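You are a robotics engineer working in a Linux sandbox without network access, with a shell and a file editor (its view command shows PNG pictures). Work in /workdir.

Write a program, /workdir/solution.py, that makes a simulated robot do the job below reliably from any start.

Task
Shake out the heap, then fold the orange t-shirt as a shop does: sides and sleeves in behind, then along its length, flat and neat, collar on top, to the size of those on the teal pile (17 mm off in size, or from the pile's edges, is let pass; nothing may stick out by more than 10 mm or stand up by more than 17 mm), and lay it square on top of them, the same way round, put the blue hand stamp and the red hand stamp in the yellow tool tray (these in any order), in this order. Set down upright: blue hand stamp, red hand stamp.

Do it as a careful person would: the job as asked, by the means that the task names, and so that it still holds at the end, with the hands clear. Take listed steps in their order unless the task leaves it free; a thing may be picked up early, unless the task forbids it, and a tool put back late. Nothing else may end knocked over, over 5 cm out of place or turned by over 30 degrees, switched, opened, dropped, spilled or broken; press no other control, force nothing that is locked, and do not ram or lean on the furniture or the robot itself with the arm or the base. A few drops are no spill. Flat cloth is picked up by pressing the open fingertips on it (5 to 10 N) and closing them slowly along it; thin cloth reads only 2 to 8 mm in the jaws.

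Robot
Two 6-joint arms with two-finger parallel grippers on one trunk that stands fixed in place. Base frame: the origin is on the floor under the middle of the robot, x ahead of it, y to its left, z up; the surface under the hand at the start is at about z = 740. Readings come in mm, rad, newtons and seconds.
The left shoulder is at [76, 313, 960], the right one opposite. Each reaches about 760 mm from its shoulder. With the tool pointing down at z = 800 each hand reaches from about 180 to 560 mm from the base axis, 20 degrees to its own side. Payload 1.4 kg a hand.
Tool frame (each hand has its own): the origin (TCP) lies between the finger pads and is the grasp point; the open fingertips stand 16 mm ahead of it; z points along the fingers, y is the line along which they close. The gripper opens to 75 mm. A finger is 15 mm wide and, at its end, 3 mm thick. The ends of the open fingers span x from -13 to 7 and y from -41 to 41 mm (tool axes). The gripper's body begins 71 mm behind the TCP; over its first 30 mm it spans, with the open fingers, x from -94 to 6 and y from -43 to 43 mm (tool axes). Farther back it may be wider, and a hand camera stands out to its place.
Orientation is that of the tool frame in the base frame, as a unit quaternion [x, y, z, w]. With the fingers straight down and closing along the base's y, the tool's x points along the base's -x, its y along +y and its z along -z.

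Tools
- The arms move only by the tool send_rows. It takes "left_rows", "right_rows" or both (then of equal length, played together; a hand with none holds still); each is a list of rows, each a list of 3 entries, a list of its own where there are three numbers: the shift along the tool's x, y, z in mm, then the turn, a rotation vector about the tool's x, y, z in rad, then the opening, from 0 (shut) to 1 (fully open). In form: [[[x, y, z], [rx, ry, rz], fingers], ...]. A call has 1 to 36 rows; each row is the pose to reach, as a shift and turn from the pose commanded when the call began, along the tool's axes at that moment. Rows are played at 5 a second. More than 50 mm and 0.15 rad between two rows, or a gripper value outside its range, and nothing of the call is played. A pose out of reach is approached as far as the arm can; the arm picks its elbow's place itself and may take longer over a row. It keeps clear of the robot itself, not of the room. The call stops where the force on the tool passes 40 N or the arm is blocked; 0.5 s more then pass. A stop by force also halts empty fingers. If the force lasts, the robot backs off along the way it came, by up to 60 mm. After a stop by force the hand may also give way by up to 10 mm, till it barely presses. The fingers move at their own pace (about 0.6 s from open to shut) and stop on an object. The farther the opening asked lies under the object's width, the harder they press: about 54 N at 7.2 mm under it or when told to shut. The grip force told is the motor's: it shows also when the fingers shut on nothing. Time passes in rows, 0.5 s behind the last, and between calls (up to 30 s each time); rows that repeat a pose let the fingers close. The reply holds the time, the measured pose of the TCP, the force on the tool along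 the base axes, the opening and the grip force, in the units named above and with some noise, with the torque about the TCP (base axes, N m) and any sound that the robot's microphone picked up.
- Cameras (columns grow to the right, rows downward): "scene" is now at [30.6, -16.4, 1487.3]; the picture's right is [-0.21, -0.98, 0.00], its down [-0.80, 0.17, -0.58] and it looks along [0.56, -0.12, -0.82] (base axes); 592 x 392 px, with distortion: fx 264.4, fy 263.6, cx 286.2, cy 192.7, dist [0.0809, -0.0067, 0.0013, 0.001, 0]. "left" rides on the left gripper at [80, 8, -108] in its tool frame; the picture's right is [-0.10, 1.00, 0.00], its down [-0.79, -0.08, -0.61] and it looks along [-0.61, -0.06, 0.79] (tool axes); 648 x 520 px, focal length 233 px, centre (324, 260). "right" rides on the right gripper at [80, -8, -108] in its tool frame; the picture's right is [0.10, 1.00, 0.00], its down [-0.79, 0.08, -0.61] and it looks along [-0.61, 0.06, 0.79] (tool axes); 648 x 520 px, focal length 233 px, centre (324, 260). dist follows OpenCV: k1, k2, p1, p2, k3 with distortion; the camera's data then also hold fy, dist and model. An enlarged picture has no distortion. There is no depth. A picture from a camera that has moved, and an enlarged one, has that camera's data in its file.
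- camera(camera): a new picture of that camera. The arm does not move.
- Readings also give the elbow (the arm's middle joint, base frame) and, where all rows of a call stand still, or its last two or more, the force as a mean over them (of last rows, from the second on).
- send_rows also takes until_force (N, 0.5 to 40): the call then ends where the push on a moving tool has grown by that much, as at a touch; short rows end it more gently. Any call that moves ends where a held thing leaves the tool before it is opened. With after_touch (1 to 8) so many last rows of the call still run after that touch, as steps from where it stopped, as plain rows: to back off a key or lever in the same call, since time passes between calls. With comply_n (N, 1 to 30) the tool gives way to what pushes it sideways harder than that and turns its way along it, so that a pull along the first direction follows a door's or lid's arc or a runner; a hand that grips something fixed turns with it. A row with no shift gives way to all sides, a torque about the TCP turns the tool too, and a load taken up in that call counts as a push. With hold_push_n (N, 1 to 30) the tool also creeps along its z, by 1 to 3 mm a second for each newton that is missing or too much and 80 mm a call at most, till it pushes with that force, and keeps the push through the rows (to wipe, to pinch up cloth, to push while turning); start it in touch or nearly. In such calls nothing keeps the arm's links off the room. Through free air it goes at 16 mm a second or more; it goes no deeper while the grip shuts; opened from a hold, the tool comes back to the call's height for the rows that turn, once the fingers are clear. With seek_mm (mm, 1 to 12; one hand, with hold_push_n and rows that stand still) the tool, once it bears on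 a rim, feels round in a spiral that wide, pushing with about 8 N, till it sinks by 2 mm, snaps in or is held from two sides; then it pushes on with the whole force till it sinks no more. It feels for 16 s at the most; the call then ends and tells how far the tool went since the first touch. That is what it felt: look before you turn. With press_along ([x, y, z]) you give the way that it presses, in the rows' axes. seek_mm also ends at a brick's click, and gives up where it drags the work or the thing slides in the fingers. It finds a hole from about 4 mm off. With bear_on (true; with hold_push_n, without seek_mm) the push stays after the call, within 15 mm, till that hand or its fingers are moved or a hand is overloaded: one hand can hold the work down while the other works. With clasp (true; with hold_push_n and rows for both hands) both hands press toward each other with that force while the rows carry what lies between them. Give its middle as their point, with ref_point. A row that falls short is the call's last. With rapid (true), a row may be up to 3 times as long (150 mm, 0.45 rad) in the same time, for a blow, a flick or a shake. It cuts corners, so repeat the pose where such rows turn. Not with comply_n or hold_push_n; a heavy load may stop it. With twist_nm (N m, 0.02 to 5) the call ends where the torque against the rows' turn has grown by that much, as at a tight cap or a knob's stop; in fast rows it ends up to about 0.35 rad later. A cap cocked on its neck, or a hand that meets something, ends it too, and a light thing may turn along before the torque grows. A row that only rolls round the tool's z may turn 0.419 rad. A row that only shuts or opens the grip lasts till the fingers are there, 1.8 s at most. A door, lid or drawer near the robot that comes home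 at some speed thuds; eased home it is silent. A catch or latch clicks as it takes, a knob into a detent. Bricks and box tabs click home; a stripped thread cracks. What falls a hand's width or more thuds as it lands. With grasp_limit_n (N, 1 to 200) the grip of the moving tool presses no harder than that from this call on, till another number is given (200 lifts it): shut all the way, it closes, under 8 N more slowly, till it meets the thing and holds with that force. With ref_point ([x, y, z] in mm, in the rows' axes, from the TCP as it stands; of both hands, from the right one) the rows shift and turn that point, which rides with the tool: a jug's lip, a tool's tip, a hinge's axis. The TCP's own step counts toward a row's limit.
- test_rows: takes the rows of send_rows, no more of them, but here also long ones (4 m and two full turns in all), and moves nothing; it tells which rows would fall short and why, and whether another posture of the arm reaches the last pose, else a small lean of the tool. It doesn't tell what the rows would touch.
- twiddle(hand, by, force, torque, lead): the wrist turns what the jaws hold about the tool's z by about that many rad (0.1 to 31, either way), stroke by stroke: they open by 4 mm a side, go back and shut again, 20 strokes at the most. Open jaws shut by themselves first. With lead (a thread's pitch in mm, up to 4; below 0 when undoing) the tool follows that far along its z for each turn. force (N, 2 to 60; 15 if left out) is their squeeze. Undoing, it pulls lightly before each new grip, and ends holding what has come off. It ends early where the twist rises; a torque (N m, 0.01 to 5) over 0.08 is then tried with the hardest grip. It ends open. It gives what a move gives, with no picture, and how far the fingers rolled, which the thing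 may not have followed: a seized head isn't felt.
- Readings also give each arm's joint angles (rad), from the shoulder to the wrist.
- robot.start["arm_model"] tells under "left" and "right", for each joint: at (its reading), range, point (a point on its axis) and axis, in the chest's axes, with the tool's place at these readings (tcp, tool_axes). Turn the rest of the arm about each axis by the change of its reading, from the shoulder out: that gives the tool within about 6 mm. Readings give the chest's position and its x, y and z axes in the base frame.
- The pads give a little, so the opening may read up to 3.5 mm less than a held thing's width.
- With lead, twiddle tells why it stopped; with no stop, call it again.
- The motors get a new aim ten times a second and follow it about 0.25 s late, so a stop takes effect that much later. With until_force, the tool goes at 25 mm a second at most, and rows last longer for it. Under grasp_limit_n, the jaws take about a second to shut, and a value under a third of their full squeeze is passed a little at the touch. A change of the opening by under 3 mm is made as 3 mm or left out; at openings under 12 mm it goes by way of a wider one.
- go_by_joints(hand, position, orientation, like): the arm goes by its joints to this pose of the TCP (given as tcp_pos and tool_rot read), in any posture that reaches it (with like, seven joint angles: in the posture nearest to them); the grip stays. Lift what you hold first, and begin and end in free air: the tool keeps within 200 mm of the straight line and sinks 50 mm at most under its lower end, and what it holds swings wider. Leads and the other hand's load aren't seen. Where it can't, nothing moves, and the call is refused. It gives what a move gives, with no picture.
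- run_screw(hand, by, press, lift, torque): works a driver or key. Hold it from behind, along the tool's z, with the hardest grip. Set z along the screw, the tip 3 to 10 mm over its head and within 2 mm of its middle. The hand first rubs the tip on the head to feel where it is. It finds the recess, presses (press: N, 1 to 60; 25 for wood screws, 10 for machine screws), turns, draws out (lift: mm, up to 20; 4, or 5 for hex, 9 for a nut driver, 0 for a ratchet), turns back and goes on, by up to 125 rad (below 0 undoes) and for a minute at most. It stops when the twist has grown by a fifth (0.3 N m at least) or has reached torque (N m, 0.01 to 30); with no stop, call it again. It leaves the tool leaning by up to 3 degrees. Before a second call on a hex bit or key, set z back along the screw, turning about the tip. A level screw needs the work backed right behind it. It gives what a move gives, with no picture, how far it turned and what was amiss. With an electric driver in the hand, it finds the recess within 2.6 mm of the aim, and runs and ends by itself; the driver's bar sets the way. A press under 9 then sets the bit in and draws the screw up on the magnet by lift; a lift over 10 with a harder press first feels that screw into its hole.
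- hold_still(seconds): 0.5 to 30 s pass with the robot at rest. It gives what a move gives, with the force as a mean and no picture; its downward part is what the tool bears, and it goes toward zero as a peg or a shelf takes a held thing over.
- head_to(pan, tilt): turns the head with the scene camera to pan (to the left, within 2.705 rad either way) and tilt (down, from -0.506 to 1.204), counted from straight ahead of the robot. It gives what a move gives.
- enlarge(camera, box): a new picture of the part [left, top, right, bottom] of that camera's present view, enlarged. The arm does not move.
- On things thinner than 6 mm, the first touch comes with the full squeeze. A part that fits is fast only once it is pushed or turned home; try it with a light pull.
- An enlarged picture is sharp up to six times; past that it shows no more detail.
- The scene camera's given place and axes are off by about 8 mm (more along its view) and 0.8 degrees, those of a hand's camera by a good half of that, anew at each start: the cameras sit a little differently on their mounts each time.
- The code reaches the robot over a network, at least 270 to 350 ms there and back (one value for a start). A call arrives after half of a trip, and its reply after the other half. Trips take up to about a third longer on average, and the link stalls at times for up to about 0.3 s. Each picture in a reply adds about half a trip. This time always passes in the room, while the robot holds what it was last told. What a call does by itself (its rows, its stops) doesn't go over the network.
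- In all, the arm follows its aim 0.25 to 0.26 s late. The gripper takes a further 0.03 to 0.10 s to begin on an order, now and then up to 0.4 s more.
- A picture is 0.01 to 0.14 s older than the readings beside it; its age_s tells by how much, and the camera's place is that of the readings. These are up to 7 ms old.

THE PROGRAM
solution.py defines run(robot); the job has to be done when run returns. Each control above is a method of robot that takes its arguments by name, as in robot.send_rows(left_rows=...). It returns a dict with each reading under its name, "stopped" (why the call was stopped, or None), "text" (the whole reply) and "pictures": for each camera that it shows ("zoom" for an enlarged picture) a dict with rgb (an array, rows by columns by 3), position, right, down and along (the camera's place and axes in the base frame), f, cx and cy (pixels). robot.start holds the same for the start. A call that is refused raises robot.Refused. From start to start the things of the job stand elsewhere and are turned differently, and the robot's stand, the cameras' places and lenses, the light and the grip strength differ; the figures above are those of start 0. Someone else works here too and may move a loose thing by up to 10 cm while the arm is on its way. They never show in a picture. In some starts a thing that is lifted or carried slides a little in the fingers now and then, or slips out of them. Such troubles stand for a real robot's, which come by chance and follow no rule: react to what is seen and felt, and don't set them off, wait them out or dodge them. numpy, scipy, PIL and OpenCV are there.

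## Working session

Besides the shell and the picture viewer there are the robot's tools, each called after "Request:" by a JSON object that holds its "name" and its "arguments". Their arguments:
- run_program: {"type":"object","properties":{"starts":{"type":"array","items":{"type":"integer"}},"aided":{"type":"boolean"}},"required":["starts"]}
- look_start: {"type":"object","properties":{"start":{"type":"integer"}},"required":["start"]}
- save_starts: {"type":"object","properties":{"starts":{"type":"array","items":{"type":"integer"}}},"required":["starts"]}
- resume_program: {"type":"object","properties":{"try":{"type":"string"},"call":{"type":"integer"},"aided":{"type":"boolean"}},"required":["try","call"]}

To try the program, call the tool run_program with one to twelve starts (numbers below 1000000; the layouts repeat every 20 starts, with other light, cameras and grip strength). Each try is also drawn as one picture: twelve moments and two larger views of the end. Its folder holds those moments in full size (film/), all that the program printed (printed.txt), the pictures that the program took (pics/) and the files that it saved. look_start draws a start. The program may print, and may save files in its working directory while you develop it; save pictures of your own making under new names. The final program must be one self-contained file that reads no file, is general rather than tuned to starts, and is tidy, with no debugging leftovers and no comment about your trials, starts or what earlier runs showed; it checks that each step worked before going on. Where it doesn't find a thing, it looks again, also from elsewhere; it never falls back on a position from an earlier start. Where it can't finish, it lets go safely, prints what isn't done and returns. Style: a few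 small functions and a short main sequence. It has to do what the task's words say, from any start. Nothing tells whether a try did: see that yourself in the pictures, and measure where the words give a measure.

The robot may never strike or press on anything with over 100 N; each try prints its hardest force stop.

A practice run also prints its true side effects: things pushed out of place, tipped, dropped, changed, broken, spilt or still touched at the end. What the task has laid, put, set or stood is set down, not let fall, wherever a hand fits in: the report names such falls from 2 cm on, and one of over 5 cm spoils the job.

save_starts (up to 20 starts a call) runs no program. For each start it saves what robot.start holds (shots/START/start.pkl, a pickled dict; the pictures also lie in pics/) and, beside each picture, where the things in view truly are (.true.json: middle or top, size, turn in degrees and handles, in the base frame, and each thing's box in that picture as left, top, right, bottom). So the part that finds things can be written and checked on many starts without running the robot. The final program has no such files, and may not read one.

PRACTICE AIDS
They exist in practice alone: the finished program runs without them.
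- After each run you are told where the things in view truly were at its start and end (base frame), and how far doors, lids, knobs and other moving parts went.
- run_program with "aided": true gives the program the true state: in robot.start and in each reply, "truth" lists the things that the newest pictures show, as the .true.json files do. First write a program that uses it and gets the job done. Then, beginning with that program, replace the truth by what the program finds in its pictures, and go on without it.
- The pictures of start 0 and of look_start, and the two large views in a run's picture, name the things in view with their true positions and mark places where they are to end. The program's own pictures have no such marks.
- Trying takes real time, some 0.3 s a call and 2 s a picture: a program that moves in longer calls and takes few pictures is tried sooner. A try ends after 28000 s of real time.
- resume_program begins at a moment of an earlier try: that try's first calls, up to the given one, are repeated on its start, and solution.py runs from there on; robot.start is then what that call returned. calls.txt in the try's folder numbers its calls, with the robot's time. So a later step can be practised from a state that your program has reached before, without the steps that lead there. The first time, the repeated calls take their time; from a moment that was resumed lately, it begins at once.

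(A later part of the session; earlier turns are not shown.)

```bash
cd /workdir; ls -R runs/003_start0; cat runs/003_start0/calls.txt; grep -v "^left_\|^chest\|^right_" runs/003_start0/printed.txt | head -70
```

```text
runs/003_start0:
calls.txt
film
film.png
log.pkl
pics
printed.txt
solution.py

runs/003_start0/film:
00_0s.png
01_5s.png
02_5s.png
03_10s.png
04_10s.png
05_16s.png
06_16s.png
07_22s.png
08_22s.png
09_25s.png
10_25s.png
11_26s.png

runs/003_start0/pics:
000_left.json
000_left.png
000_right.json
000_right.png
000_scene.json
000_scene.png
003_scene.json
003_scene.png
004_zoom.json
004_zoom.png
005_zoom.json
005_zoom.png
006_zoom.json
006_zoom.png
017_scene.json
017_scene.png
018_left.json
018_left.png
019_right.json
019_right.png
1 2.9 s send_rows
2 4.4 s head_to
3 4.8 s camera
4 5.2 s enlarge
5 5.7 s enlarge
6 6.2 s enlarge
7 8.6 s send_rows
8 10.5 s send_rows
9 14.0 s send_rows
10 15.8 s send_rows
11 20.1 s send_rows
12 21.6 s head_to
13 24.5 s hold_still
14 24.9 s camera
15 25.4 s camera
16 25.9 s camera
[1] send_rows real 1.6s t=2.9 stop=None pics=[]
    right cmd [ 250. -520.  980.] pos [249.0, -519.7, 980.4] rot err [-0.5 -0.  -0.3] F [-2.1, 2.6, -1.8] gap 75.0 0.0 q [-0.85, 0.227, 0.0, 1.569, 1.339, 1.574, -0.047]
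time: 2.9
right joints allow a turn about the tool's z of: [2.094, -2.094]
head pan, tilt: [-0.211, 0.956]
[2] head_to real 0.7s t=4.4 stop=None pics=[]
time: 4.4
head pan, tilt: [0.002, 1.1]
[3] camera real 0.8s t=None stop=None pics=['scene']
taken
[4] enlarge real 0.6s t=None stop=None pics=['zoom']
3.29 times; it has an f, cx and cy of its own
[5] enlarge real 0.6s t=None stop=None pics=['zoom']
[6] enlarge real 0.6s t=None stop=None pics=['zoom']
[7] send_rows real 1.2s t=8.6 stop=None pics=[]
    right cmd [ 316. -262.  900.] pos [313.9, -262.6, 901.6] rot err [ 0.3 -0.1  0.1] F [0.2, 0.1, -0.4] gap 75.0 0.1 q [0.122, 0.154, 0.0, 1.976, 1.011, 1.566, 0.12]
[8] send_rows real 3.5s t=10.5 stop=None pics=[]
    right cmd [ 316. -262.  815.] pos [316.8, -261.7, 818.8] rot err [ 0.3 -0.3  0.1] F [-1.0, 0.7, 1.3] gap 75.0 0.0 q [0.126, 0.309, 0.0, 2.15, 0.675, 1.567, 0.124]
[9] send_rows real 22.6s t=14.0 stop=None pics=[]
    right cmd [ 316. -262.  815.] pos [316.4, -262.4, 816.8] rot err [ 0.2 -0.2  0.1] F [-0.7, 0.1, 0.6] gap 3.8 54.2 q [0.122, 0.314, 0.0, 2.152, 0.67, 1.567, 0.122]
time: 14.0
right joints allow a turn about the tool's z of: [1.92, -2.269]
head pan, tilt: [0.002, 1.1]
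[10] send_rows real 10.7s t=15.8 stop=None pics=[]
    right cmd [ 330. -200.  980.] pos [330.7, -202.7, 977.5] rot err [0.3 0.1 0.3] F [-0.9, -0.7, -1.5] gap 3.8 54.1 q [0.298, 0.218, 0.0, 1.593, 1.33, 1.566, 0.293]
[11] send_rows real 21.0s t=20.1 stop=None pics=[]
    right cmd [ 400.  -50. 1350.] pos [401.0, -54.6, 1343.4] rot err [-0.6  1.6 -1.1] F [0.3, -1.2, -0.8] gap 3.8 54.5 q [0.649, -0.01, 0.0, 0.983, 0.7, 1.637, 0.014]
time: 20.1
right joints allow a turn about the tool's z of: [1.92, -1.92]
head pan, tilt: [0.002, 1.1]
[12] head_to real 7.6s t=21.6 stop=None pics=[]
[13] hold_still real 14.8s t=24.5 stop=None pics=[]
[14] camera real 2.3s t=None stop=None pics=['scene']
[15] camera real 2.8s t=None stop=None pics=['left']
[16] camera real 3.1s t=None stop=None pics=['right']
```

View /workdir/runs/003_start0/film.png

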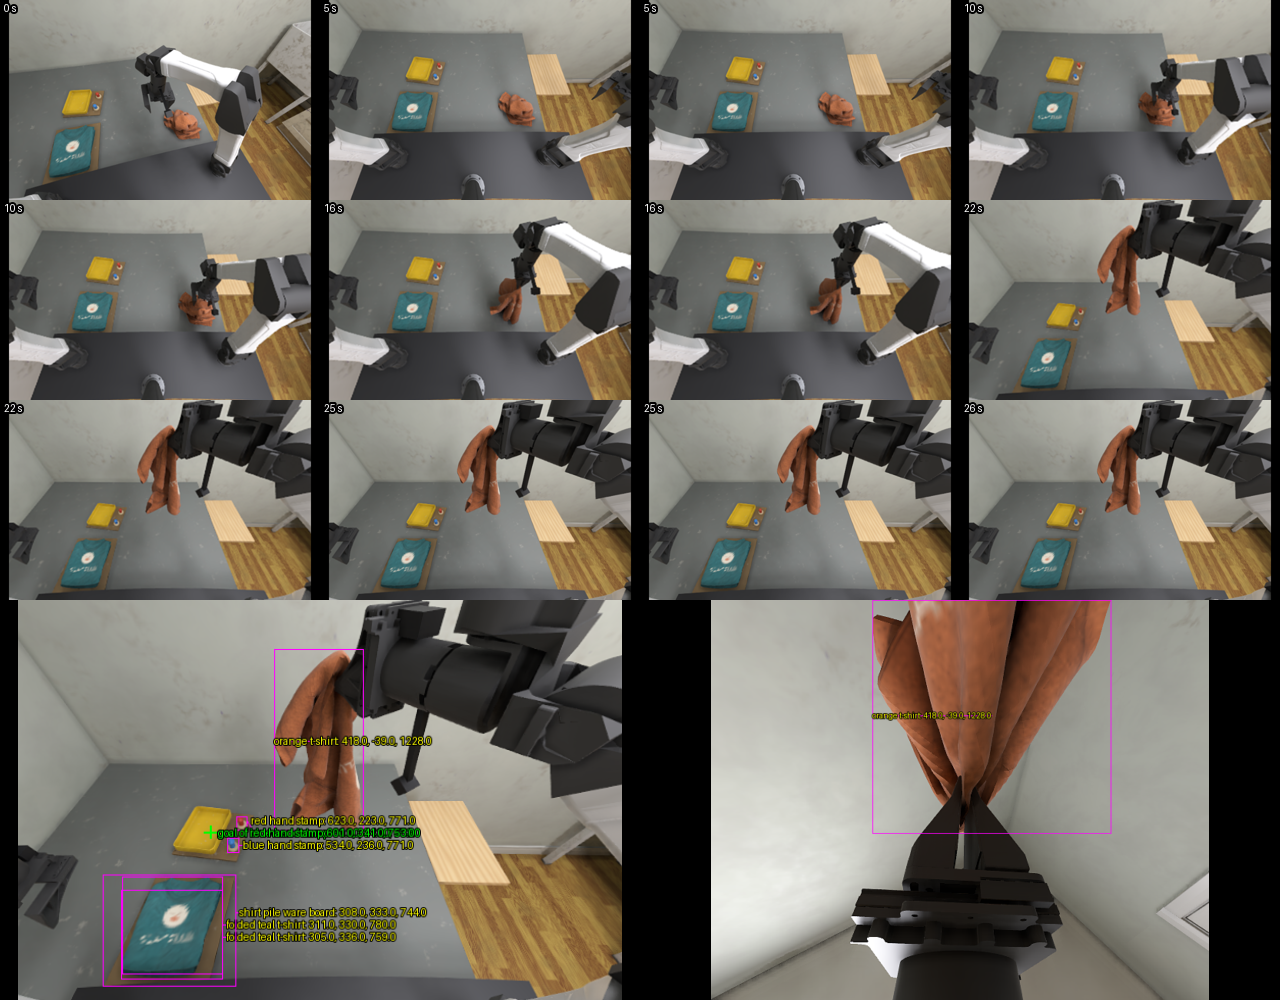

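View /workdir/runs/003_start0/pics/004_zoom.png

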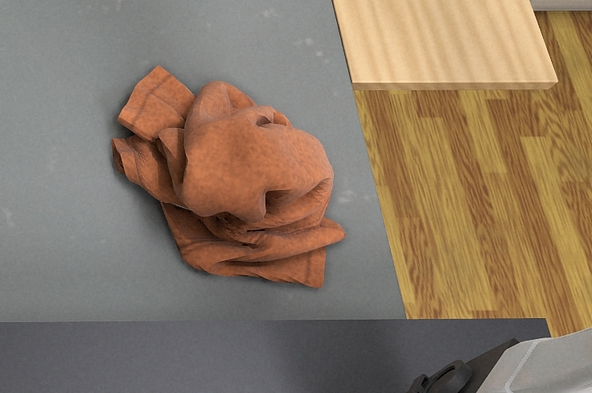

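View /workdir/runs/003_start0/pics/005_zoom.png

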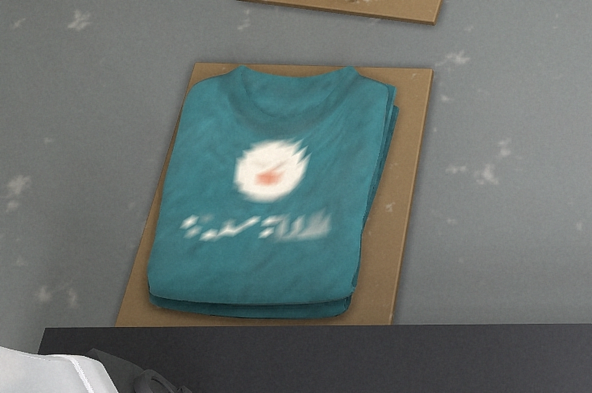

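```bash
cd /workdir; cat runs/003_start0/pics/00[456]_zoom.json; python3 - <<'E'
import pickle
L=pickle.load(open('runs/003_start0/log.pkl','rb'))
for n,o in L:
    print(n,list(o.keys())[:40] if n in('enlarge','hold_still') else '', [ (t['name'],t.get('own_corners')) for t in o.get('truth',[]) if 'orange' in t['name']], {k:v['rgb'].shape for k,v in o.get('pictures',{}).items()})
E
```

```text
{"position": [21.9, 0.1, 1476.8], "right": [0.0011, -1.0, 0.0], "down": [-0.891, -0.001, -0.4541], "along": [0.4541, 0.0005, -0.891], "f": 870.8, "cx": -37.0, "cy": 107.6, "age_s": 0.033}{"position": [21.9, 0.1, 1476.8], "right": [0.0011, -1.0, 0.0], "down": [-0.891, -0.001, -0.4541], "along": [0.4541, 0.0005, -0.891], "f": 871.4, "cx": 668.9, "cy": 107.7, "age_s": 0.033}{"position": [21.9, 0.1, 1476.8], "right": [0.0011, -1.0, 0.0], "down": [-0.891, -0.001, -0.4541], "along": [0.4541, 0.0005, -0.891], "f": 500.0, "cx": 217.8, "cy": 210.5, "age_s": 0.046}send_rows  [('orange t-shirt', [[320.0, -331.0, 741.0], [311.0, -259.0, 741.0], [414.0, -203.0, 741.0], [239.0, -307.0, 741.0]])] {}
head_to  [('orange t-shirt', [[320.0, -331.0, 741.0], [311.0, -259.0, 741.0], [414.0, -203.0, 741.0], [239.0, -307.0, 741.0]])] {}
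camera  [('orange t-shirt', [[320.0, -331.0, 741.0], [311.0, -259.0, 741.0], [414.0, -203.0, 741.0], [239.0, -307.0, 741.0]])] {'scene': (392, 592, 3)}
enlarge ['stopped', 'text', '3.29 times; it has an f, cx and cy of its own', 'truth', 'pictures'] [('orange t-shirt', [[320.0, -331.0, 741.0], [311.0, -259.0, 741.0], [414.0, -203.0, 741.0], [239.0, -307.0, 741.0]])] {'zoom': (393, 592, 3)}
enlarge ['stopped', 'text', '3.30 times; it has an f, cx and cy of its own', 'truth', 'pictures'] [('orange t-shirt', [[320.0, -331.0, 741.0], [311.0, -259.0, 741.0], [414.0, -203.0, 741.0], [239.0, -307.0, 741.0]])] {'zoom': (393, 592, 3)}
enlarge ['stopped', 'text', '1.89 times; it has an f, cx and cy of its own', 'truth', 'pictures'] [('orange t-shirt', [[320.0, -331.0, 741.0], [311.0, -259.0, 741.0], [414.0, -203.0, 741.0], [239.0, -307.0, 741.0]])] {'zoom': (393, 592, 3)}
send_rows  [('orange t-shirt', [[320.0, -331.0, 741.0], [311.0, -259.0, 741.0], [414.0, -203.0, 741.0], [239.0, -307.0, 741.0]])] {}
send_rows  [('orange t-shirt', [[320.0, -331.0, 741.0], [311.0, -259.0, 741.0], [414.0, -203.0, 741.0], [239.0, -307.0, 741.0]])] {}
send_rows  [('orange t-shirt', [[321.0, -331.0, 742.0], [312.0, -258.0, 741.0], [414.0, -203.0, 741.0], [239.0, -307.0, 741.0]])] {}
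send_rows  [('orange t-shirt', [[385.0, -226.0, 810.0], [398.0, -164.0, 783.0], [329.0, -113.0, 741.0], [335.0, -252.0, 741.0]])] {}
send_rows  [('orange t-shirt', [[482.0, -75.0, 1242.0], [392.0, 31.0, 1209.0], [390.0, 12.0, 1059.0], [467.0, -50.0, 1119.0]])] {}
head_to  [('orange t-shirt', [[482.0, -73.0, 1242.0], [390.0, 35.0, 1211.0], [385.0, 16.0, 1060.0], [467.0, -46.0, 1119.0]])] {}
hold_still ['stopped', 'text', 'time', 'left_tcp_pos', 'left_tool_rot', 'left_wrist_force', 'left_mean force', 'left_ft_torque', 'left_finger_gap', 'left_finger_force', 'left_joint angles', 'left_elbow', 'right_tcp_pos', 'right_tool_rot', 'right_wrist_force', 'right_mean force', 'right_ft_torque', 'right_finger_gap', 'right_finger_force', 'right_joint angles', 'right_elbow', 'chest position', 'chest axes', 'head pan, tilt', 'truth', 'pictures'] [('orange t-shirt', [[482.0, -74.0, 1242.0], [392.0, 36.0, 1211.0], [390.0, 18.0, 1060.0], [468.0, -46.0, 1119.0]])] {}
camera  [('orange t-shirt', [[482.0, -74.0, 1242.0], [392.0, 36.0, 1211.0], [391.0, 18.0, 1060.0], [468.0, -46.0, 1119.0]])] {'scene': (392, 592, 3)}
camera  [('orange t-shirt', [[482.0, -74.0, 1242.0], [392.0, 36.0, 1211.0], [390.0, 18.0, 1060.0], [468.0, -46.0, 1119.0]])] {'left': (520, 648, 3)}
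camera  [('orange t-shirt', [[482.0, -74.0, 1242.0], [392.0, 36.0, 1211.0], [390.0, 18.0, 1060.0], [468.0, -46.0, 1119.0]])] {'right': (520, 648, 3)}
```

```bash
cd /workdir; cat > exp/kin.py <<'E'
import numpy as np
from scipy.spatial.transform import Rotation as Rot
BASE={'left':np.array([60.,300.,960.]),'right':np.array([60.,-300.,960.])}
def joints(hand,p,r):
    x,y,z=r.as_matrix().T
    w=np.asarray(p,float)-44*x-166.4*z-BASE[hand]
    q1=np.arctan2(w[1],w[0])
    best=None
    for q1 in (q1, q1-np.sign(q1)*np.pi):
        out=np.array([np.cos(q1),np.sin(q1),0]); side=np.array([-out[1],out[0],0])
        q6=np.arcsin(np.clip(z@side,-1,1))
        lean=np.arctan2(z@out,-z[2])
        a=w@out-20-73.7*np.sin(lean); b=w[2]+73.7*np.cos(lean)
        d=np.hypot(a,b); L1,L2=264.0,252.2
        c=(L1*L1+L2*L2-d*d)/(2*L1*L2)
        q4=np.arccos(np.clip(c,-1,1))
        q2=np.arctan2(a,b)-np.arccos(np.clip((L1*L1+d*d-L2*L2)/(2*L1*d),-1,1))
        q5=np.pi-lean-q2-(np.pi-q4)+0
        y0=np.cross(z,np.cross(side,z)); y0/=np.linalg.norm(y0)
        q7=np.arctan2(np.cross(y0,y)@z,y0@y)
        m=min((514-d)/200,1.536-abs(q5),1.536-abs(q6),2.06-abs(q7),q2+1.536,2.06-q2,2.5-abs(q1),q4-0.035)
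        if best is None or m>best[0]: best=(m,np.array([q1,q2,q4,q5,q6,q7]),d)
    return best
E
python3 - <<'E'
import sys; sys.path.insert(0,'exp')
from kin import *
import pickle
L=pickle.load(open('runs/003_start0/log.pkl','rb'))
for n,o in L:
    if 'right_tcp_pos' in o:
        for h in ('right',):
            print(o[h+'_joint angles'], joints(h,o[h+'_tcp_pos'],Rot.from_quat(o[h+'_tool_rot']))[1].round(3))
print(o.keys()); o=L[0][1]; h='left';print(o[h+'_joint angles'], joints(h,o[h+'_tcp_pos'],Rot.from_quat(o[h+'_tool_rot']))[1].round(3))
E
```

```text
[-0.85, 0.227, 0.0, 1.569, 1.339, 1.574, -0.047] [-0.85   0.229  1.814  1.578 -0.005 -0.045]
[-0.85, 0.227, 0.0, 1.567, 1.337, 1.576, -0.045] [-0.851  0.229  1.814  1.577 -0.005 -0.045]
[0.122, 0.154, 0.0, 1.976, 1.011, 1.566, 0.12] [0.122 0.153 1.404 1.249 0.006 0.12 ]
[0.126, 0.309, 0.0, 2.15, 0.675, 1.567, 0.124] [0.124 0.31  1.233 0.916 0.005 0.122]
[0.122, 0.314, 0.0, 2.152, 0.67, 1.567, 0.122] [0.123 0.315 1.23  0.91  0.003 0.121]
[0.298, 0.218, 0.0, 1.593, 1.33, 1.566, 0.293] [0.297 0.219 1.789 1.57  0.006 0.291]
[0.649, -0.01, 0.0, 0.983, 0.7, 1.637, 0.014] [ 0.65  -0.012  2.395  0.937 -0.069  0.013]
[0.649, -0.01, 0.0, 0.983, 0.7, 1.637, 0.014] [ 0.648 -0.012  2.396  0.937 -0.065  0.013]
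[0.649, -0.01, 0.0, 0.983, 0.7, 1.637, 0.014] [ 0.649 -0.012  2.396  0.937 -0.065  0.013]
dict_keys(['stopped', 'text', 'taken', 'truth', 'pictures'])
[-0.684, 0.073, 0.0, 1.749, 1.314, 1.58, -0.679] [0.684 0.073 1.632 1.553 0.008 0.678]
```

```bash
cd /workdir; cat > exp/lib1.py <<'E'
import time, pickle
import numpy as np, cv2
from scipy.spatial.transform import Rotation as Rot
BASE={'left':np.array([60.,300.,960.]),'right':np.array([60.,-300.,960.])}
SIDE={'left':1,'right':-1}; OTHER={'left':'right','right':'left'}
def A(*v): return np.array(v,float)
def margin(hand,p,r):
    x,y,z=r.as_matrix().T
    w=np.asarray(p,float)-44*x-166.4*z-BASE[hand]
    q=np.arctan2(w[1],w[0]); best=-9
    for q1 in (q, q-np.sign(q)*np.pi):
        out=np.array([np.cos(q1),np.sin(q1),0]); side=np.array([-out[1],out[0],0])
        q6=np.arcsin(np.clip(z@side,-1,1))
        lean=np.arctan2(z@out,-z[2])
        a=w@out-20-73.7*np.sin(lean); b=w[2]+73.7*np.cos(lean)
        d=np.hypot(a,b); L1,L2=264.0,252.2
        q4=np.pi+0.24-np.arccos(np.clip((L1*L1+L2*L2-d*d)/(2*L1*L2),-1,1))
        q2=np.arctan2(a,b)-np.arccos(np.clip((L1*L1+d*d-L2*L2)/(2*L1*d),-1,1))
        q5=np.pi-lean-q2-q4
        y0=np.cross(z,np.cross(side,z)); y0/=np.linalg.norm(y0)
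        q7=np.arctan2(np.cross(y0,y)@z,y0@y)
        best=max(best,min((514-d)/200,1.536-abs(q5),1.536-abs(q6),2.06-abs(q7),q2+1.536,2.06-q2,2.0-abs(q1),3.054-q4))
    return best
def pose_rot(yaw=0.0, lean=0.0, roll=0.0):
    return Rot.from_euler('z', yaw) * Rot.from_euler('y', np.pi - lean) * Rot.from_euler('z', roll)
def heading(h,p):
    d=np.asarray(p,float)[:2]-BASE[h][:2]; return np.arctan2(d[1],d[0])
def natural(h,p,lean=0.0,roll=0.0,m=0.08):
    for l in np.arange(lean,2.0,0.05):
        r=pose_rot(heading(h,p),l,roll)
        if margin(h,p,r)>m: return r
    print('UNREACHABLE',h,p); return pose_rot(heading(h,p),1.5,roll)

class Bot:
    def __init__(s, robot):
        s.r = robot; s.last = robot.start; s.log = []; s.truth=robot.start.get('truth')
        s.cmd = {h: (np.array(s.last[h+'_tcp_pos']), Rot.from_quat(s.last[h+'_tool_rot'])) for h in ('left','right')}
        s.grip = {h:(1.0 if s.last[h+'_finger_gap']>72 else 0.0 if s.last[h+'_finger_force']>10 else s.last[h+'_finger_gap']/75) for h in SIDE}
    def call(s, name, **k):
        t=time.time()
        o = getattr(s.r, name)(**k)
        if 'left_tcp_pos' in o: s.last = o
        if o.get('truth'): s.truth=o['truth']
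        s.log.append((name, o))
        print(f'[{len(s.log)}] {name} real {time.time()-t:.1f}s t={o.get("time")} stop={o.get("stopped")}', [l for l in o['text'].split('\n') if not l.startswith(('left_','right_','time','chest','head pan','right joints','left joints','taken'))] or '')
        return o
    def shirt(s):
        t=[t for t in s.truth if 'orange' in t['name']]
        if t: s._shirt=t[0]
        return s._shirt
    def show(s, h):
        o=s.last; p,r=s.cmd[h]
        print('   ',h,'cmd',p.round(1),'err',(o[h+'_tcp_pos']-p).round(1),np.degrees((Rot.from_quat(o[h+'_tool_rot'])*r.inv()).as_rotvec()).round(1),'F',o.get(h+'_mean force',o[h+'_wrist_force']),'gap',o[h+'_finger_gap'],o[h+'_finger_force'])
    def go(s, *legs, **opts):
        """legs: dicts with left/right=(p,r,g) and step, n"""
        hands=[h for h in SIDE if any(h in l for l in legs)]
        cur={h:(*s.cmd[h],s.grip[h]) for h in hands}; rows={h:[] for h in hands}
        for leg in legs:
            n=leg.get('n',1); to={}
            for h in hands:
                p0,r0,g0=cur[h]; p,r,g=leg.get(h,(None,None,None))
                p=p0 if p is None else np.array(p,float); r=r0 if r is None else r; g=g0 if g is None else g
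                to[h]=(p,r,g); k=3 if opts.get('rapid') else 1
                n=max(n,int(np.ceil(np.linalg.norm(p-p0)/leg.get('step',48))),int(np.ceil((r0.inv()*r).magnitude()/(0.145*k))))
            for h in hands:
                (p0,r0,g0),(p,r,g)=cur[h],to[h]; w=(r0.inv()*r).as_rotvec()
                for i in range(1,n+1):
                    rows[h].append((p0+(p-p0)*i/n, r0*Rot.from_rotvec(w*i/n), g0+(g-g0)*i/n))
            cur=to
        for h in hands:
            m=min(margin(h,p,r) for p,r,g in rows[h])
            if m<0: print('   !! margin',h,round(m,2))
        N=len(rows[hands[0]])
        for a in range(0,N,36):
            k={}
            for h in hands:
                p0,r0=s.cmd[h]
                k[h+'_rows']=[[r0.inv().apply(p-p0).tolist(),(r0.inv()*r).as_rotvec().tolist(),float(np.clip(g,0,1))] for p,r,g in rows[h][a:a+36]]
                p,r,g=rows[h][a:a+36][-1]; s.cmd[h]=(p,r); s.grip[h]=g
            o=s.call('send_rows',**k,**opts)
            if o['stopped']:
                for h in hands: s.cmd[h]=(np.array(o[h+'_tcp_pos']), Rot.from_quat(o[h+'_tool_rot']))
                break
        for h in hands: s.show(h)
        return o
    def save(s):
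        pickle.dump(s.log,open('log.pkl','wb'))
def park(h): 
    p=A(200,SIDE[h]*520,980); return (p,pose_rot(SIDE[h]*0.8),1.0)
E
cat exp/lib1.py > solution.py; cat >> solution.py <<'E'
def pr(b):
    t=b.shirt(); print('   truth',t['own_corners'],t['neck'],t['lies_open'])
def air_grasp(b,h,tip,up=22):
    p=np.array(tip,float)+[0,0,up]
    r=natural(h,p,1.0); z=r.apply([0,0,1]); d=z*[1,1,0]; d/=np.linalg.norm(d)
    b.go({h:(p-110*d-[0,0,10],r,1.0)})
    b.call('camera',camera=h)
    b.go({h:(p+8*d,r,1.0),'step':35},{h:(None,None,0.0),'n':2},{'n':2})
    pr(b)
def run(robot):
    b=Bot(robot)
    try: main(b)
    finally: b.save()
def main(b):
    t=b.shirt(); c=t['centre']
    b.call('head_to',pan=0.0,tilt=0.8)
    b.go({'right':([c[0],c[1]-10,900],pose_rot(0.0),1.0),'left':([300,300,980],pose_rot(0),1.0)},{'right':([c[0],c[1]-10,815],None,None),'step':30},{'right':(None,None,0.0),'n':3},{'n':1})
    h='right'
    p=A(400,-50,1250)
    b.go({h:([330,-230,980],None,0.0)},{h:(p,natural(h,p,1.0),0.0)},{'n':3})
    b.call('camera',camera='scene'); pr(b)
    for k in range(2):
        C=np.array(b.shirt()['own_corners']); tip=C[C[:,2].argmin()]; print('lowest',C[:,2].argmin())
        g=OTHER[h]
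        air_grasp(b,g,tip)
        if k==1: break
        p=A(400,SIDE[g]*50,1420)
        q=b.cmd[h][0]; 
        b.go({h:(None,None,1.0),'n':2},{h:(q+[-80,SIDE[h]*100,0],None,None),'step':45},{h:([280,SIDE[h]*300,1100],natural(h,[280,SIDE[h]*300,1100],1.0),None),g:([400,SIDE[g]*50,1150],None,None)},{g:(p,natural(g,p,1.4),0.0)},{'n':4})
        h=g
        b.call('camera',camera='scene'); b.call('camera',camera=OTHER[h]); pr(b)
    L=np.linalg.norm(b.cmd['left'][0]-b.cmd['right'][0]); print('L',L)
    def both(x,w,z,lean=1.0):
        return {h:([x,SIDE[h]*w/2,z],natural(h,[x,SIDE[h]*w/2,z],lean),None) for h in SIDE}
    b.go(both(420,L-10,1230),{'n':3})
    b.call('camera',camera='scene'); pr(b)
    for e in (5,20):
        b.go(both(420,L+e,1230),{'n':2}); pr(b)
    b.call('camera',camera='scene')
    b.go(both(600,L,1150),both(280,L,790,0.2),{'n':1})
    b.call('head_to',pan=0.0,tilt=1.05)
    b.call('camera',camera='scene');b.call('enlarge',camera='scene',box=[160,100,420,290]); pr(b)
E
```

```text
(no output)
```

Request:
{"name": "run_program", "arguments": {"starts": [0,9,1,12], "aided": true}}

```text
start 0: the program ran to its end; ended at 45 s after 22 calls; force stops 0; side effects: te shirt is still touched; picture: runs/004_start0/film.png
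truly, at the start (base frame, mm): orange t-shirt middle [316.0, -252.0, 772.0], its own corners (two of the hem, then the upper outer ends) [[320.0, -331.0, 741.0], [311.0, -259.0, 741.0], [414.0, -203.0, 741.0], [239.0, -307.0, 741.0]], the middle of its top edge [338.0, -168.0, 745.0], 20% lying open; blue hand stamp middle [534.0, 236.0, 771.0], turned -99.0 degrees; tray top [601.0, 341.0, 753.0], turned -99.0 degrees; red hand stamp middle [623.0, 223.0, 771.0], turned -99.0 degrees; folded teal t-shirt middle [311.0, 330.0, 780.0], turned -91.0 degrees; folded teal t-shirt middle [305.0, 336.0, 759.0], turned -93.0 degrees; shirt pile ware board middle [308.0, 333.0, 744.0], turned -92.0 degrees
truly, at the end (base frame, mm): orange t-shirt middle [377.0, -1.0, 767.0], its own corners (two of the hem, then the upper outer ends) [[494.0, -101.0, 742.0], [483.0, 179.0, 741.0], [265.0, 174.0, 776.0], [284.0, -174.0, 765.0]], the middle of its top edge [329.0, -52.0, 745.0], 44% lying open; blue hand stamp middle [534.0, 236.0, 771.0], turned -99.0 degrees; tray top [601.0, 341.0, 753.0], turned -99.0 degrees; red hand stamp middle [623.0, 223.0, 771.0], turned -99.0 degrees; folded teal t-shirt middle [311.0, 330.0, 780.0], turned -91.0 degrees; folded teal t-shirt middle [305.0, 336.0, 759.0], turned -93.0 degrees; shirt pile ware board middle [308.0, 333.0, 744.0], turned -92.0 degrees; class ware board middle [596.0, 308.0, 744.0], turned -99.0 degrees; yellow tool tray middle [601.0, 341.0, 764.0], turned -99.0 degrees
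 stop=None 
[10] camera real 2.9s t=None stop=None 
   truth [[465.0, 60.0, 1067.0], [401.0, 91.0, 1207.0], [400.0, 35.0, 1399.0], [397.0, 6.0, 1066.0]] [369.0, 62.0, 1257.0] 0.12
lowest 3
[11] send_rows real 12.1s t=26.4 stop=None 
    right cmd [ 315.6  -67.9 1078. ] err [-0.4 -6.  -4.9] [-0.3  0.9 -0.7] F [-1.5, -0.6, -1.6] gap 74.9 0.1
[12] camera real 2.9s t=None stop=None 
[13] send_rows real 28.6s t=31.3 stop=None 
    right cmd [ 402.9   11.4 1088. ] err [-0.1 -2.   0. ] [ 0.2  0.2 -0.3] F [-1.03, -0.99, -0.24] gap 2.2 53.9
   truth [[484.0, 88.0, 1074.0], [402.0, 106.0, 1211.0], [401.0, 36.0, 1399.0], [414.0, 21.0, 1064.0]] [377.0, 77.0, 1260.0] 0.1
L 334.2517167483168
[14] send_rows real 16.5s t=34.0 stop=None 
    left cmd [ 420.   162.1 1230. ] err [ 0.1 -5.1  7.5] [-0.8 -1.1 -0.9] F [0.38, -1.27, 0.79] gap 2.8 53.9
    right cmd [ 420.  -162.1 1230. ] err [-1.8  3.2 -1.3] [0.1 0.3 0.7] F [-1.32, 0.49, -2.24] gap 2.2 54.4
[15] camera real 2.0s t=None stop=None 
   truth [[441.0, -138.0, 984.0], [463.0, 146.0, 1021.0], [411.0, 150.0, 1217.0], [432.0, -158.0, 1208.0]] [414.0, -80.0, 1261.0] 0.13
[16] send_rows real 8.5s t=35.9 stop=None 
    left cmd [ 420.   169.6 1230. ] err [ 2.  -7.2  2.9] [-0.6 -0.3 -1.2] F [1.1, -2.05, 1.59] gap 2.8 54.0
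    right cmd [ 420.  -169.6 1230. ] err [-0.4  5.9 -1.7] [0.3 0.5 1.3] F [0.18, 1.41, -0.06] gap 2.2 54.3
   truth [[441.0, -131.0, 977.0], [446.0, 153.0, 1015.0], [413.0, 155.0, 1212.0], [433.0, -162.0, 1208.0]] [414.0, -76.0, 1254.0] 0.12
[17] send_rows real 8.4s t=37.3 stop=None 
    left cmd [ 420.   177.1 1230. ] err [ 4.3 -6.4 -1.3] [-0.5  0.2 -1. ] F [1.82, -1.05, 2.69] gap 2.8 54.0
    right cmd [ 420.  -177.1 1230. ] err [ 1.6  4.6 -4.5] [0.  0.7 1.1] F [1.28, 0.83, 1.07] gap 2.2 53.7
   truth [[436.0, -103.0, 953.0], [451.0, 183.0, 1010.0], [415.0, 164.0, 1208.0], [435.0, -172.0, 1205.0]] [420.0, -62.0, 1227.0] 0.12
[18] camera real 2.8s t=None stop=None 
[19] send_rows real 26.2s t=42.1 stop=None 
    left cmd [280.  167.1 790. ] err [5.9 0.3 5.7] [-0.4 -0.5  0.2] F [-0.4, 0.2, 0.8] gap 2.8 53.9
    right cmd [ 280.  -167.1  790. ] err [4.  1.7 2.8] [ 0.4 -0.4  0. ] F [-1.0, -0.6, 0.9] gap 2.2 53.5
[20] head_to real 7.0s t=43.6 stop=None 
[21] camera real 2.7s t=None stop=None 
[22] enlarge real 3.9s t=None stop=None ['2.08 times; it has an f, cx and cy of its own']
   truth [[494.0, -101.0, 742.0], [483.0, 179.0, 741.0], [265.0, 174.0, 776.0], [284.0, -174.0, 765.0]] [329.0, -52.0, 745.0] 0.44

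start 9: the program ran to its end; ended at 49 s after 22 calls; force stops 0; side effects: te shirt is still touched; picture: runs/004_start9/film.png
truly, at the start (base frame, mm): orange t-shirt middle [334.0, -258.0, 772.0], its own corners (two of the hem, then the upper outer ends) [[330.0, -179.0, 741.0], [338.0, -251.0, 741.0], [236.0, -307.0, 741.0], [411.0, -203.0, 741.0]], the middle of its top edge [312.0, -342.0, 745.0], 21% lying open; blue hand stamp middle [523.0, 226.0, 771.0], turned -86.0 degrees; tray top [564.0, 343.0, 753.0], turned -86.0 degrees; red hand stamp middle [612.0, 233.0, 771.0], turned -86.0 degrees; folded teal t-shirt middle [313.0, 332.0, 780.0], turned -86.0 degrees; folded teal t-shirt middle [307.0, 337.0, 759.0], turned -89.0 degrees; shirt pile ware board middle [310.0, 335.0, 744.0], turned -87.0 degrees; class ware board middle [566.0, 310.0, 744.0], turned -86.0 degrees; yellow tool tray middle [564.0, 343.0, 764.0], turned -86.0 degrees
truly, at the end (base frame, mm): orange t-shirt middle [362.0, 0.0, 767.0], its own corners (two of the hem, then the upper outer ends) [[381.0, -86.0, 742.0], [291.0, -191.0, 778.0], [490.0, -100.0, 741.0], [276.0, 211.0, 784.0]], the middle of its top edge [445.0, 139.0, 742.0], 45% lying open; blue hand stamp middle [523.0, 226.0, 771.0], turned -86.0 degrees; tray top [564.0, 343.0, 753.0], turned -86.0 degrees; red hand stamp middle [612.0, 233.0, 771.0], turned -86.0 degrees; folded teal t-shirt middle [313.0, 332.0, 780.0], turned -86.0 degrees; folded teal t-shirt middle [307.0, 337.0, 759.0], turned -89.0 degrees; shirt pile ware board middle [310.0, 335.0, 744.0], turned -87.0 degrees; class ware board middle [566.0, 310.0, 744.0], turned -86.0 degrees; yellow tool tray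 middle [564.0, 343.0, 764.0], turned -86.0 degrees
op=None 
[10] camera real 4.0s t=None stop=None 
   truth [[420.0, 24.0, 1135.0], [422.0, 13.0, 991.0], [434.0, 40.0, 1049.0], [413.0, 46.0, 1385.0]] [420.0, 112.0, 1269.0] 0.13
lowest 1
[11] send_rows real 11.9s t=31.0 stop=None 
    right cmd [ 338.8  -58.9 1003. ] err [-3.  -5.  -5.2] [-0.6  0.8 -1.1] F [-0.3, -1.5, -0.5] gap 75.0 0.0
[12] camera real 2.3s t=None stop=None 
[13] send_rows real 22.4s t=35.7 stop=None 
    right cmd [ 428.1   18.2 1013. ] err [ 0.4 -2.4  2.6] [ 0.5 -0.3 -0.8] F [-1.37, -1.45, 0.02] gap 1.2 57.2
   truth [[429.0, 22.0, 1138.0], [451.0, 32.0, 1000.0], [448.0, 42.0, 1048.0], [412.0, 46.0, 1385.0]] [415.0, 114.0, 1270.0] 0.11
L 409.200523928057
[14] send_rows real 19.1s t=38.6 stop=None 
    left cmd [ 420.   199.6 1230. ] err [-0.8 -5.2  4.8] [-0.8 -1.2 -1.2] F [0.42, -0.92, 1.03] gap 2.8 56.7
    right cmd [ 420.  -199.6 1230. ] err [-4.3  2.   1.8] [ 0.4 -0.2  0.5] F [-1.74, 0.5, -2.49] gap 1.2 57.0
[15] camera real 2.1s t=None stop=None 
   truth [[413.0, -85.0, 1112.0], [429.0, -181.0, 1230.0], [462.0, -100.0, 973.0], [418.0, 195.0, 1211.0]] [448.0, 134.0, 1081.0] 0.17
[16] send_rows real 7.2s t=40.5 stop=None 
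    left cmd [ 420.   207.1 1230. ] err [-0.3 -5.9  3.4] [-0.6 -0.7 -1.4] F [0.13, -1.31, 0.98] gap 2.8 57.6
    right cmd [ 420.  -207.1 1230. ] err [-2.6  4.7  0.1] [0.3 0.2 1. ] F [-0.82, 1.2, -2.61] gap 1.2 57.6
   truth [[414.0, -80.0, 1115.0], [430.0, -186.0, 1229.0], [461.0, -98.0, 975.0], [418.0, 202.0, 1209.0]] [449.0, 136.0, 1081.0] 0.17
[17] send_rows real 7.2s t=41.9 stop=None 
    left cmd [ 420.   214.6 1230. ] err [ 0.9 -7.5  0.3] [-0.7 -0.2 -1.8] F [0.05, -2.28, 0.6] gap 2.8 57.4
    right cmd [ 420.  -214.6 1230. ] err [-1.5  6.9  0.2] [0.4 0.2 1.7] F [0.63, 2.22, 0.28] gap 1.2 56.9
   truth [[417.0, -79.0, 1119.0], [432.0, -192.0, 1229.0], [458.0, -101.0, 978.0], [419.0, 207.0, 1206.0]] [453.0, 134.0, 1080.0] 0.17
[18] camera real 1.9s t=None stop=None 
[19] send_rows real 22.9s t=46.6 stop=None 
    left cmd [280.  204.6 790. ] err [ 2.7 -2.1  3.7] [-0.9 -0.1 -0.2] F [0.3, 1.1, 0.4] gap 2.8 56.9
    right cmd [ 280.  -204.6  790. ] err [1.5 0.7 2.8] [ 0.7 -0.2  0. ] F [-0.4, -0.4, 0.4] gap 1.2 56.8
[20] head_to real 6.4s t=48.1 stop=None 
[21] camera real 2.7s t=None stop=None 
[22] enlarge real 3.3s t=None stop=None ['2.08 times; it has an f, cx and cy of its own']
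   truth [[381.0, -86.0, 742.0], [291.0, -191.0, 778.0], [490.0, -100.0, 741.0], [276.0, 211.0, 784.0]] [445.0, 139.0, 742.0] 0.45

start 1: the program ran to its end; ended at 50 s after 22 calls; force stops 0; side effects: te shirt is still touched; picture: runs/004_start1/film.png
truly, at the start (base frame, mm): orange t-shirt middle [316.0, -252.0, 772.0], its own corners (two of the hem, then the upper outer ends) [[320.0, -331.0, 741.0], [311.0, -259.0, 741.0], [414.0, -203.0, 741.0], [239.0, -307.0, 741.0]], the middle of its top edge [338.0, -168.0, 745.0], 20% lying open; blue hand stamp middle [525.0, 250.0, 771.0], turned -90.0 degrees; tray top [575.0, 363.0, 753.0], turned -90.0 degrees; red hand stamp middle [615.0, 250.0, 771.0], turned -90.0 degrees; folded teal t-shirt middle [318.0, 314.0, 780.0], turned -88.0 degrees; folded teal t-shirt middle [311.0, 320.0, 759.0], turned -91.0 degrees; shirt pile ware board middle [315.0, 317.0, 744.0], turned -89.0 degrees; yellow tool tray middle [575.0, 363.0, 764.0], turned -90.0 degrees; class ware board middle [575.0, 330.0, 744.0], turned -90.0 degrees
truly, at the end (base frame, mm): orange t-shirt middle [364.0, -12.0, 771.0], its own corners (two of the hem, then the upper outer ends) [[476.0, -147.0, 742.0], [479.0, 149.0, 742.0], [264.0, 171.0, 778.0], [281.0, -167.0, 771.0]], the middle of its top edge [315.0, -51.0, 750.0], 41% lying open; blue hand stamp middle [525.0, 250.0, 771.0], turned -90.0 degrees; tray top [575.0, 363.0, 753.0], turned -90.0 degrees; red hand stamp middle [615.0, 250.0, 771.0], turned -90.0 degrees; folded teal t-shirt middle [318.0, 314.0, 780.0], turned -88.0 degrees; folded teal t-shirt middle [311.0, 320.0, 759.0], turned -91.0 degrees; shirt pile ware board middle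 [315.0, 317.0, 744.0], turned -89.0 degrees; class ware board middle [575.0, 330.0, 744.0], turned -90.0 degrees; yellow tool tray middle [575.0, 363.0, 764.0], turned -90.0 degrees
mera real 4.3s t=None stop=None 
   truth [[458.0, 38.0, 1074.0], [364.0, 59.0, 1212.0], [402.0, 36.0, 1394.0], [399.0, 6.0, 1070.0]] [397.0, 47.0, 1258.0] 0.12
lowest 3
[11] send_rows real 14.2s t=31.1 stop=None 
    right cmd [ 317.3  -67.7 1082. ] err [-0.2 -4.3 -6.2] [-0.7  0.8 -0.9] F [-0.5, -1.3, -1.1] gap 74.9 0.1
[12] camera real 2.1s t=None stop=None 
[13] send_rows real 22.3s t=36.2 stop=None 
    right cmd [ 404.9   11.4 1092. ] err [ 1.6 -2.7  1.2] [-0.   0.1 -0.5] F [-0.89, -0.83, -0.04] gap 2.1 56.8
   truth [[466.0, 50.0, 1076.0], [372.0, 79.0, 1210.0], [402.0, 36.0, 1394.0], [418.0, 17.0, 1074.0]] [405.0, 68.0, 1263.0] 0.1
L 330.3050193354779
[14] send_rows real 18.7s t=38.9 stop=None 
    left cmd [ 420.   160.2 1230. ] err [-1.  -3.7  8. ] [-0.6 -1.  -0.8] F [-0.22, -1.04, 0.13] gap 2.4 57.3
    right cmd [ 420.  -160.2 1230. ] err [-2.4  5.  -1. ] [-0.1 -0.3  0.5] F [-1.49, 0.13, -2.33] gap 2.1 56.7
[15] camera real 3.3s t=None stop=None 
   truth [[430.0, -149.0, 1005.0], [444.0, 147.0, 1028.0], [412.0, 152.0, 1217.0], [431.0, -146.0, 1213.0]] [425.0, -75.0, 1247.0] 0.13
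[16] send_rows real 12.8s t=40.9 stop=None 
    left cmd [ 420.   167.7 1230. ] err [ 1.1 -5.3  0.5] [-0.4  0.1 -1.1] F [1.24, -1.4, 2.06] gap 2.4 56.8
    right cmd [ 420.  -167.7 1230. ] err [-1.   4.1 -2.2] [-0.1  0.3  0.6] F [-0.35, 0.71, -1.04] gap 2.1 56.2
   truth [[434.0, -146.0, 995.0], [449.0, 159.0, 1018.0], [414.0, 157.0, 1209.0], [432.0, -155.0, 1211.0]] [436.0, -64.0, 1219.0] 0.14
[17] send_rows real 12.2s t=42.3 stop=None 
    left cmd [ 420.   175.2 1230. ] err [ 2.5 -6.4 -0.2] [-0.2  0.4 -1.1] F [0.19, -0.82, 0.2] gap 2.4 57.1
    right cmd [ 420.  -175.2 1230. ] err [ 0.7  5.9 -2.1] [-0.2  0.4  0.9] F [1.18, 1.54, 1.16] gap 2.1 56.6
   truth [[443.0, -144.0, 996.0], [445.0, 158.0, 1017.0], [415.0, 163.0, 1208.0], [434.0, -160.0, 1211.0]] [434.0, -60.0, 1220.0] 0.12
[18] camera real 3.6s t=None stop=None 
[19] send_rows real 38.7s t=47.1 stop=None 
    left cmd [280.  165.2 790. ] err [ 2.3 -2.1  4.2] [-0.3 -0.4  0.1] F [0.6, -0.1, 0.4] gap 2.4 57.2
    right cmd [ 280.  -165.2  790. ] err [-1.8 -0.4  3.3] [ 0.4  0.4 -0.3] F [-0.3, -0.8, 0.9] gap 2.1 57.2
[20] head_to real 10.9s t=48.7 stop=None 
[21] camera real 3.8s t=None stop=None 
[22] enlarge real 4.2s t=None stop=None ['2.08 times; it has an f, cx and cy of its own']
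   truth [[476.0, -147.0, 742.0], [479.0, 149.0, 742.0], [264.0, 171.0, 778.0], [281.0, -167.0, 771.0]] [315.0, -51.0, 750.0] 0.41

start 12: the program ran to its end; ended at 46 s after 22 calls; force stops 0; side effects: te shirt is still touched; picture: runs/004_start12/film.png
truly, at the start (base frame, mm): orange t-shirt middle [334.0, -258.0, 772.0], its own corners (two of the hem, then the upper outer ends) [[330.0, -179.0, 741.0], [339.0, -251.0, 741.0], [236.0, -307.0, 741.0], [411.0, -203.0, 741.0]], the middle of its top edge [312.0, -342.0, 745.0], 21% lying open; blue hand stamp middle [522.0, 244.0, 771.0], turned -96.0 degrees; tray top [583.0, 351.0, 753.0], turned -96.0 degrees; red hand stamp middle [611.0, 234.0, 771.0], turned -96.0 degrees; folded teal t-shirt middle [323.0, 328.0, 780.0], turned -91.0 degrees; folded teal t-shirt middle [318.0, 334.0, 759.0], turned -94.0 degrees; shirt pile ware board middle [321.0, 331.0, 744.0], turned -93.0 degrees; yellow tool tray middle [583.0, 351.0, 764.0], turned -96.0 degrees; class ware board middle [580.0, 318.0, 744.0], turned -96.0 degrees
truly, at the end (base frame, mm): orange t-shirt middle [354.0, 1.0, 760.0], its own corners (two of the hem, then the upper outer ends) [[370.0, -82.0, 742.0], [297.0, -208.0, 769.0], [511.0, -94.0, 741.0], [268.0, 207.0, 770.0]], the middle of its top edge [426.0, 141.0, 742.0], 47% lying open; blue hand stamp middle [522.0, 244.0, 771.0], turned -96.0 degrees; tray top [583.0, 351.0, 753.0], turned -96.0 degrees; red hand stamp middle [611.0, 234.0, 771.0], turned -96.0 degrees; folded teal t-shirt middle [323.0, 328.0, 780.0], turned -91.0 degrees; folded teal t-shirt middle [318.0, 334.0, 759.0], turned -94.0 degrees; shirt pile ware board middle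 [321.0, 331.0, 744.0], turned -93.0 degrees; class ware board middle [580.0, 318.0, 744.0], turned -96.0 degrees; yellow tool tray middle [583.0, 351.0, 764.0], turned -96.0 degrees
[10] camera real 4.6s t=None stop=None 
   truth [[371.0, 108.0, 1151.0], [403.0, -9.0, 1001.0], [415.0, 48.0, 1033.0], [413.0, 43.0, 1406.0]] [419.0, 112.0, 1258.0] 0.13
lowest 1
[11] send_rows real 14.6s t=27.9 stop=None 
    right cmd [ 319.1  -80.2 1013. ] err [-1.  -1.1  4.5] [ 0.5 -0.4 -0.7] F [0.1, -0.1, 0.2] gap 75.0 0.0
[12] camera real 3.1s t=None stop=None 
[13] send_rows real 18.5s t=31.9 stop=None 
    right cmd [ 409.1   -3.8 1023. ] err [-1.6 -2.8 -2.2] [-0.1  0.2 -0.6] F [-1.45, -1.16, -0.03] gap 1.5 49.6
   truth [[372.0, 115.0, 1153.0], [437.0, 4.0, 1002.0], [413.0, 53.0, 1034.0], [413.0, 43.0, 1407.0]] [420.0, 112.0, 1259.0] 0.12
L 400.73543928539186
[14] send_rows real 14.7s t=34.6 stop=None 
    left cmd [ 420.   195.4 1230. ] err [-1.7 -1.6  1.9] [-0.4 -0.2 -0.4] F [-0.56, -0.17, -1.02] gap 2.2 49.9
    right cmd [ 420.  -195.4 1230. ] err [-4.   0.2 -3.3] [-0.1  0.3  0.4] F [-1.36, -0.3, -2.4] gap 1.5 49.8
[15] camera real 2.2s t=None stop=None 
   truth [[408.0, -86.0, 1099.0], [443.0, -197.0, 1211.0], [447.0, -96.0, 951.0], [424.0, 193.0, 1211.0]] [429.0, 138.0, 1060.0] 0.16
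[16] send_rows real 7.6s t=36.7 stop=None 
    left cmd [ 420.   202.9 1230. ] err [-0.7 -3.  -0.6] [-0.2  0.3 -0.6] F [-0.59, -0.75, -1.37] gap 2.2 50.3
    right cmd [ 420.  -202.9 1230. ] err [-3.4  2.4 -2.7] [-0.2  0.5  0.7] F [-1.19, 0.3, -1.55] gap 1.5 50.1
   truth [[410.0, -80.0, 1099.0], [443.0, -203.0, 1212.0], [455.0, -96.0, 953.0], [425.0, 199.0, 1208.0]] [431.0, 139.0, 1059.0] 0.16
[17] send_rows real 7.4s t=38.2 stop=None 
    left cmd [ 420.   210.4 1230. ] err [ 1.  -3.9 -3. ] [-0.3  0.5 -0.7] F [0.88, -1.39, 1.74] gap 2.2 50.2
    right cmd [ 420.  -210.4 1230. ] err [-1.6  3.7 -2.7] [-0.   0.5  1.1] F [0.32, 0.85, 0.4] gap 1.5 50.3
   truth [[407.0, -70.0, 1094.0], [444.0, -211.0, 1211.0], [458.0, -89.0, 948.0], [427.0, 207.0, 1205.0]] [438.0, 145.0, 1056.0] 0.17
[18] camera real 2.6s t=None stop=None 
[19] send_rows real 25.6s t=43.0 stop=None 
    left cmd [280.  200.4 790. ] err [ 0.5 -2.1  4.9] [-0.6 -0.  -0.2] F [0.5, 0.4, 0.7] gap 2.2 50.3
    right cmd [ 280.  -200.4  790. ] err [3.  1.1 3.6] [ 0.5 -0.3  0.2] F [1.0, -0.4, 1.2] gap 1.5 49.9
[20] head_to real 8.2s t=44.6 stop=None 
[21] camera real 3.0s t=None stop=None 
[22] enlarge real 3.1s t=None stop=None ['2.09 times; it has an f, cx and cy of its own']
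   truth [[370.0, -82.0, 742.0], [297.0, -208.0, 770.0], [511.0, -94.0, 741.0], [268.0, 207.0, 770.0]] [426.0, 141.0, 742.0] 0.47
```

```bash
cd /workdir; cat > tmp/sheet.py <<'E'
import sys, cv2, numpy as np, glob
def sheet(files,out,cols=3,w=592,labels=None):
    ims=[]
    for i,f in enumerate(files):
        im=cv2.imread(f) if isinstance(f,str) else f
        im=cv2.resize(im,(w,int(im.shape[0]*w/im.shape[1])),interpolation=cv2.INTER_AREA if im.shape[1]>w else cv2.INTER_CUBIC)
        lab=labels[i] if labels else (f.replace('runs/','').replace('/pics','').replace('.png','') if isinstance(f,str) else str(i))
        cv2.putText(im,lab,(4,14),0,0.45,(0,0,0),3); cv2.putText(im,lab,(4,14),0,0.45,(0,255,255),1)
        ims.append(im)
    rows=[]
    for r in range(0,len(ims),cols):
        row=ims[r:r+cols]; H=max(i.shape[0] for i in row)
        row=[np.vstack([i,np.zeros((H-i.shape[0],w,3),np.uint8)]) for i in row]
        row+=[np.zeros((H,w,3),np.uint8)]*(cols-len(row))
        rows.append(np.hstack(row))
    cv2.imwrite(out,np.vstack(rows))
if __name__=='__main__':
    sheet(sys.argv[3:],'tmp/s.png',int(sys.argv[1]),int(sys.argv[2]))
E
ls runs/004_start0/pics/*.png; python3 tmp/sheet.py 2 700 runs/004_start*/pics/*zoom.png
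```

```text
runs/004_start0/pics/000_left.png
runs/004_start0/pics/000_right.png
runs/004_start0/pics/000_scene.png
runs/004_start0/pics/005_scene.png
runs/004_start0/pics/007_left.png
runs/004_start0/pics/012_scene.png
runs/004_start0/pics/013_right.png
runs/004_start0/pics/015_right.png
runs/004_start0/pics/019_scene.png
runs/004_start0/pics/022_scene.png
runs/004_start0/pics/026_scene.png
runs/004_start0/pics/027_zoom.png
```

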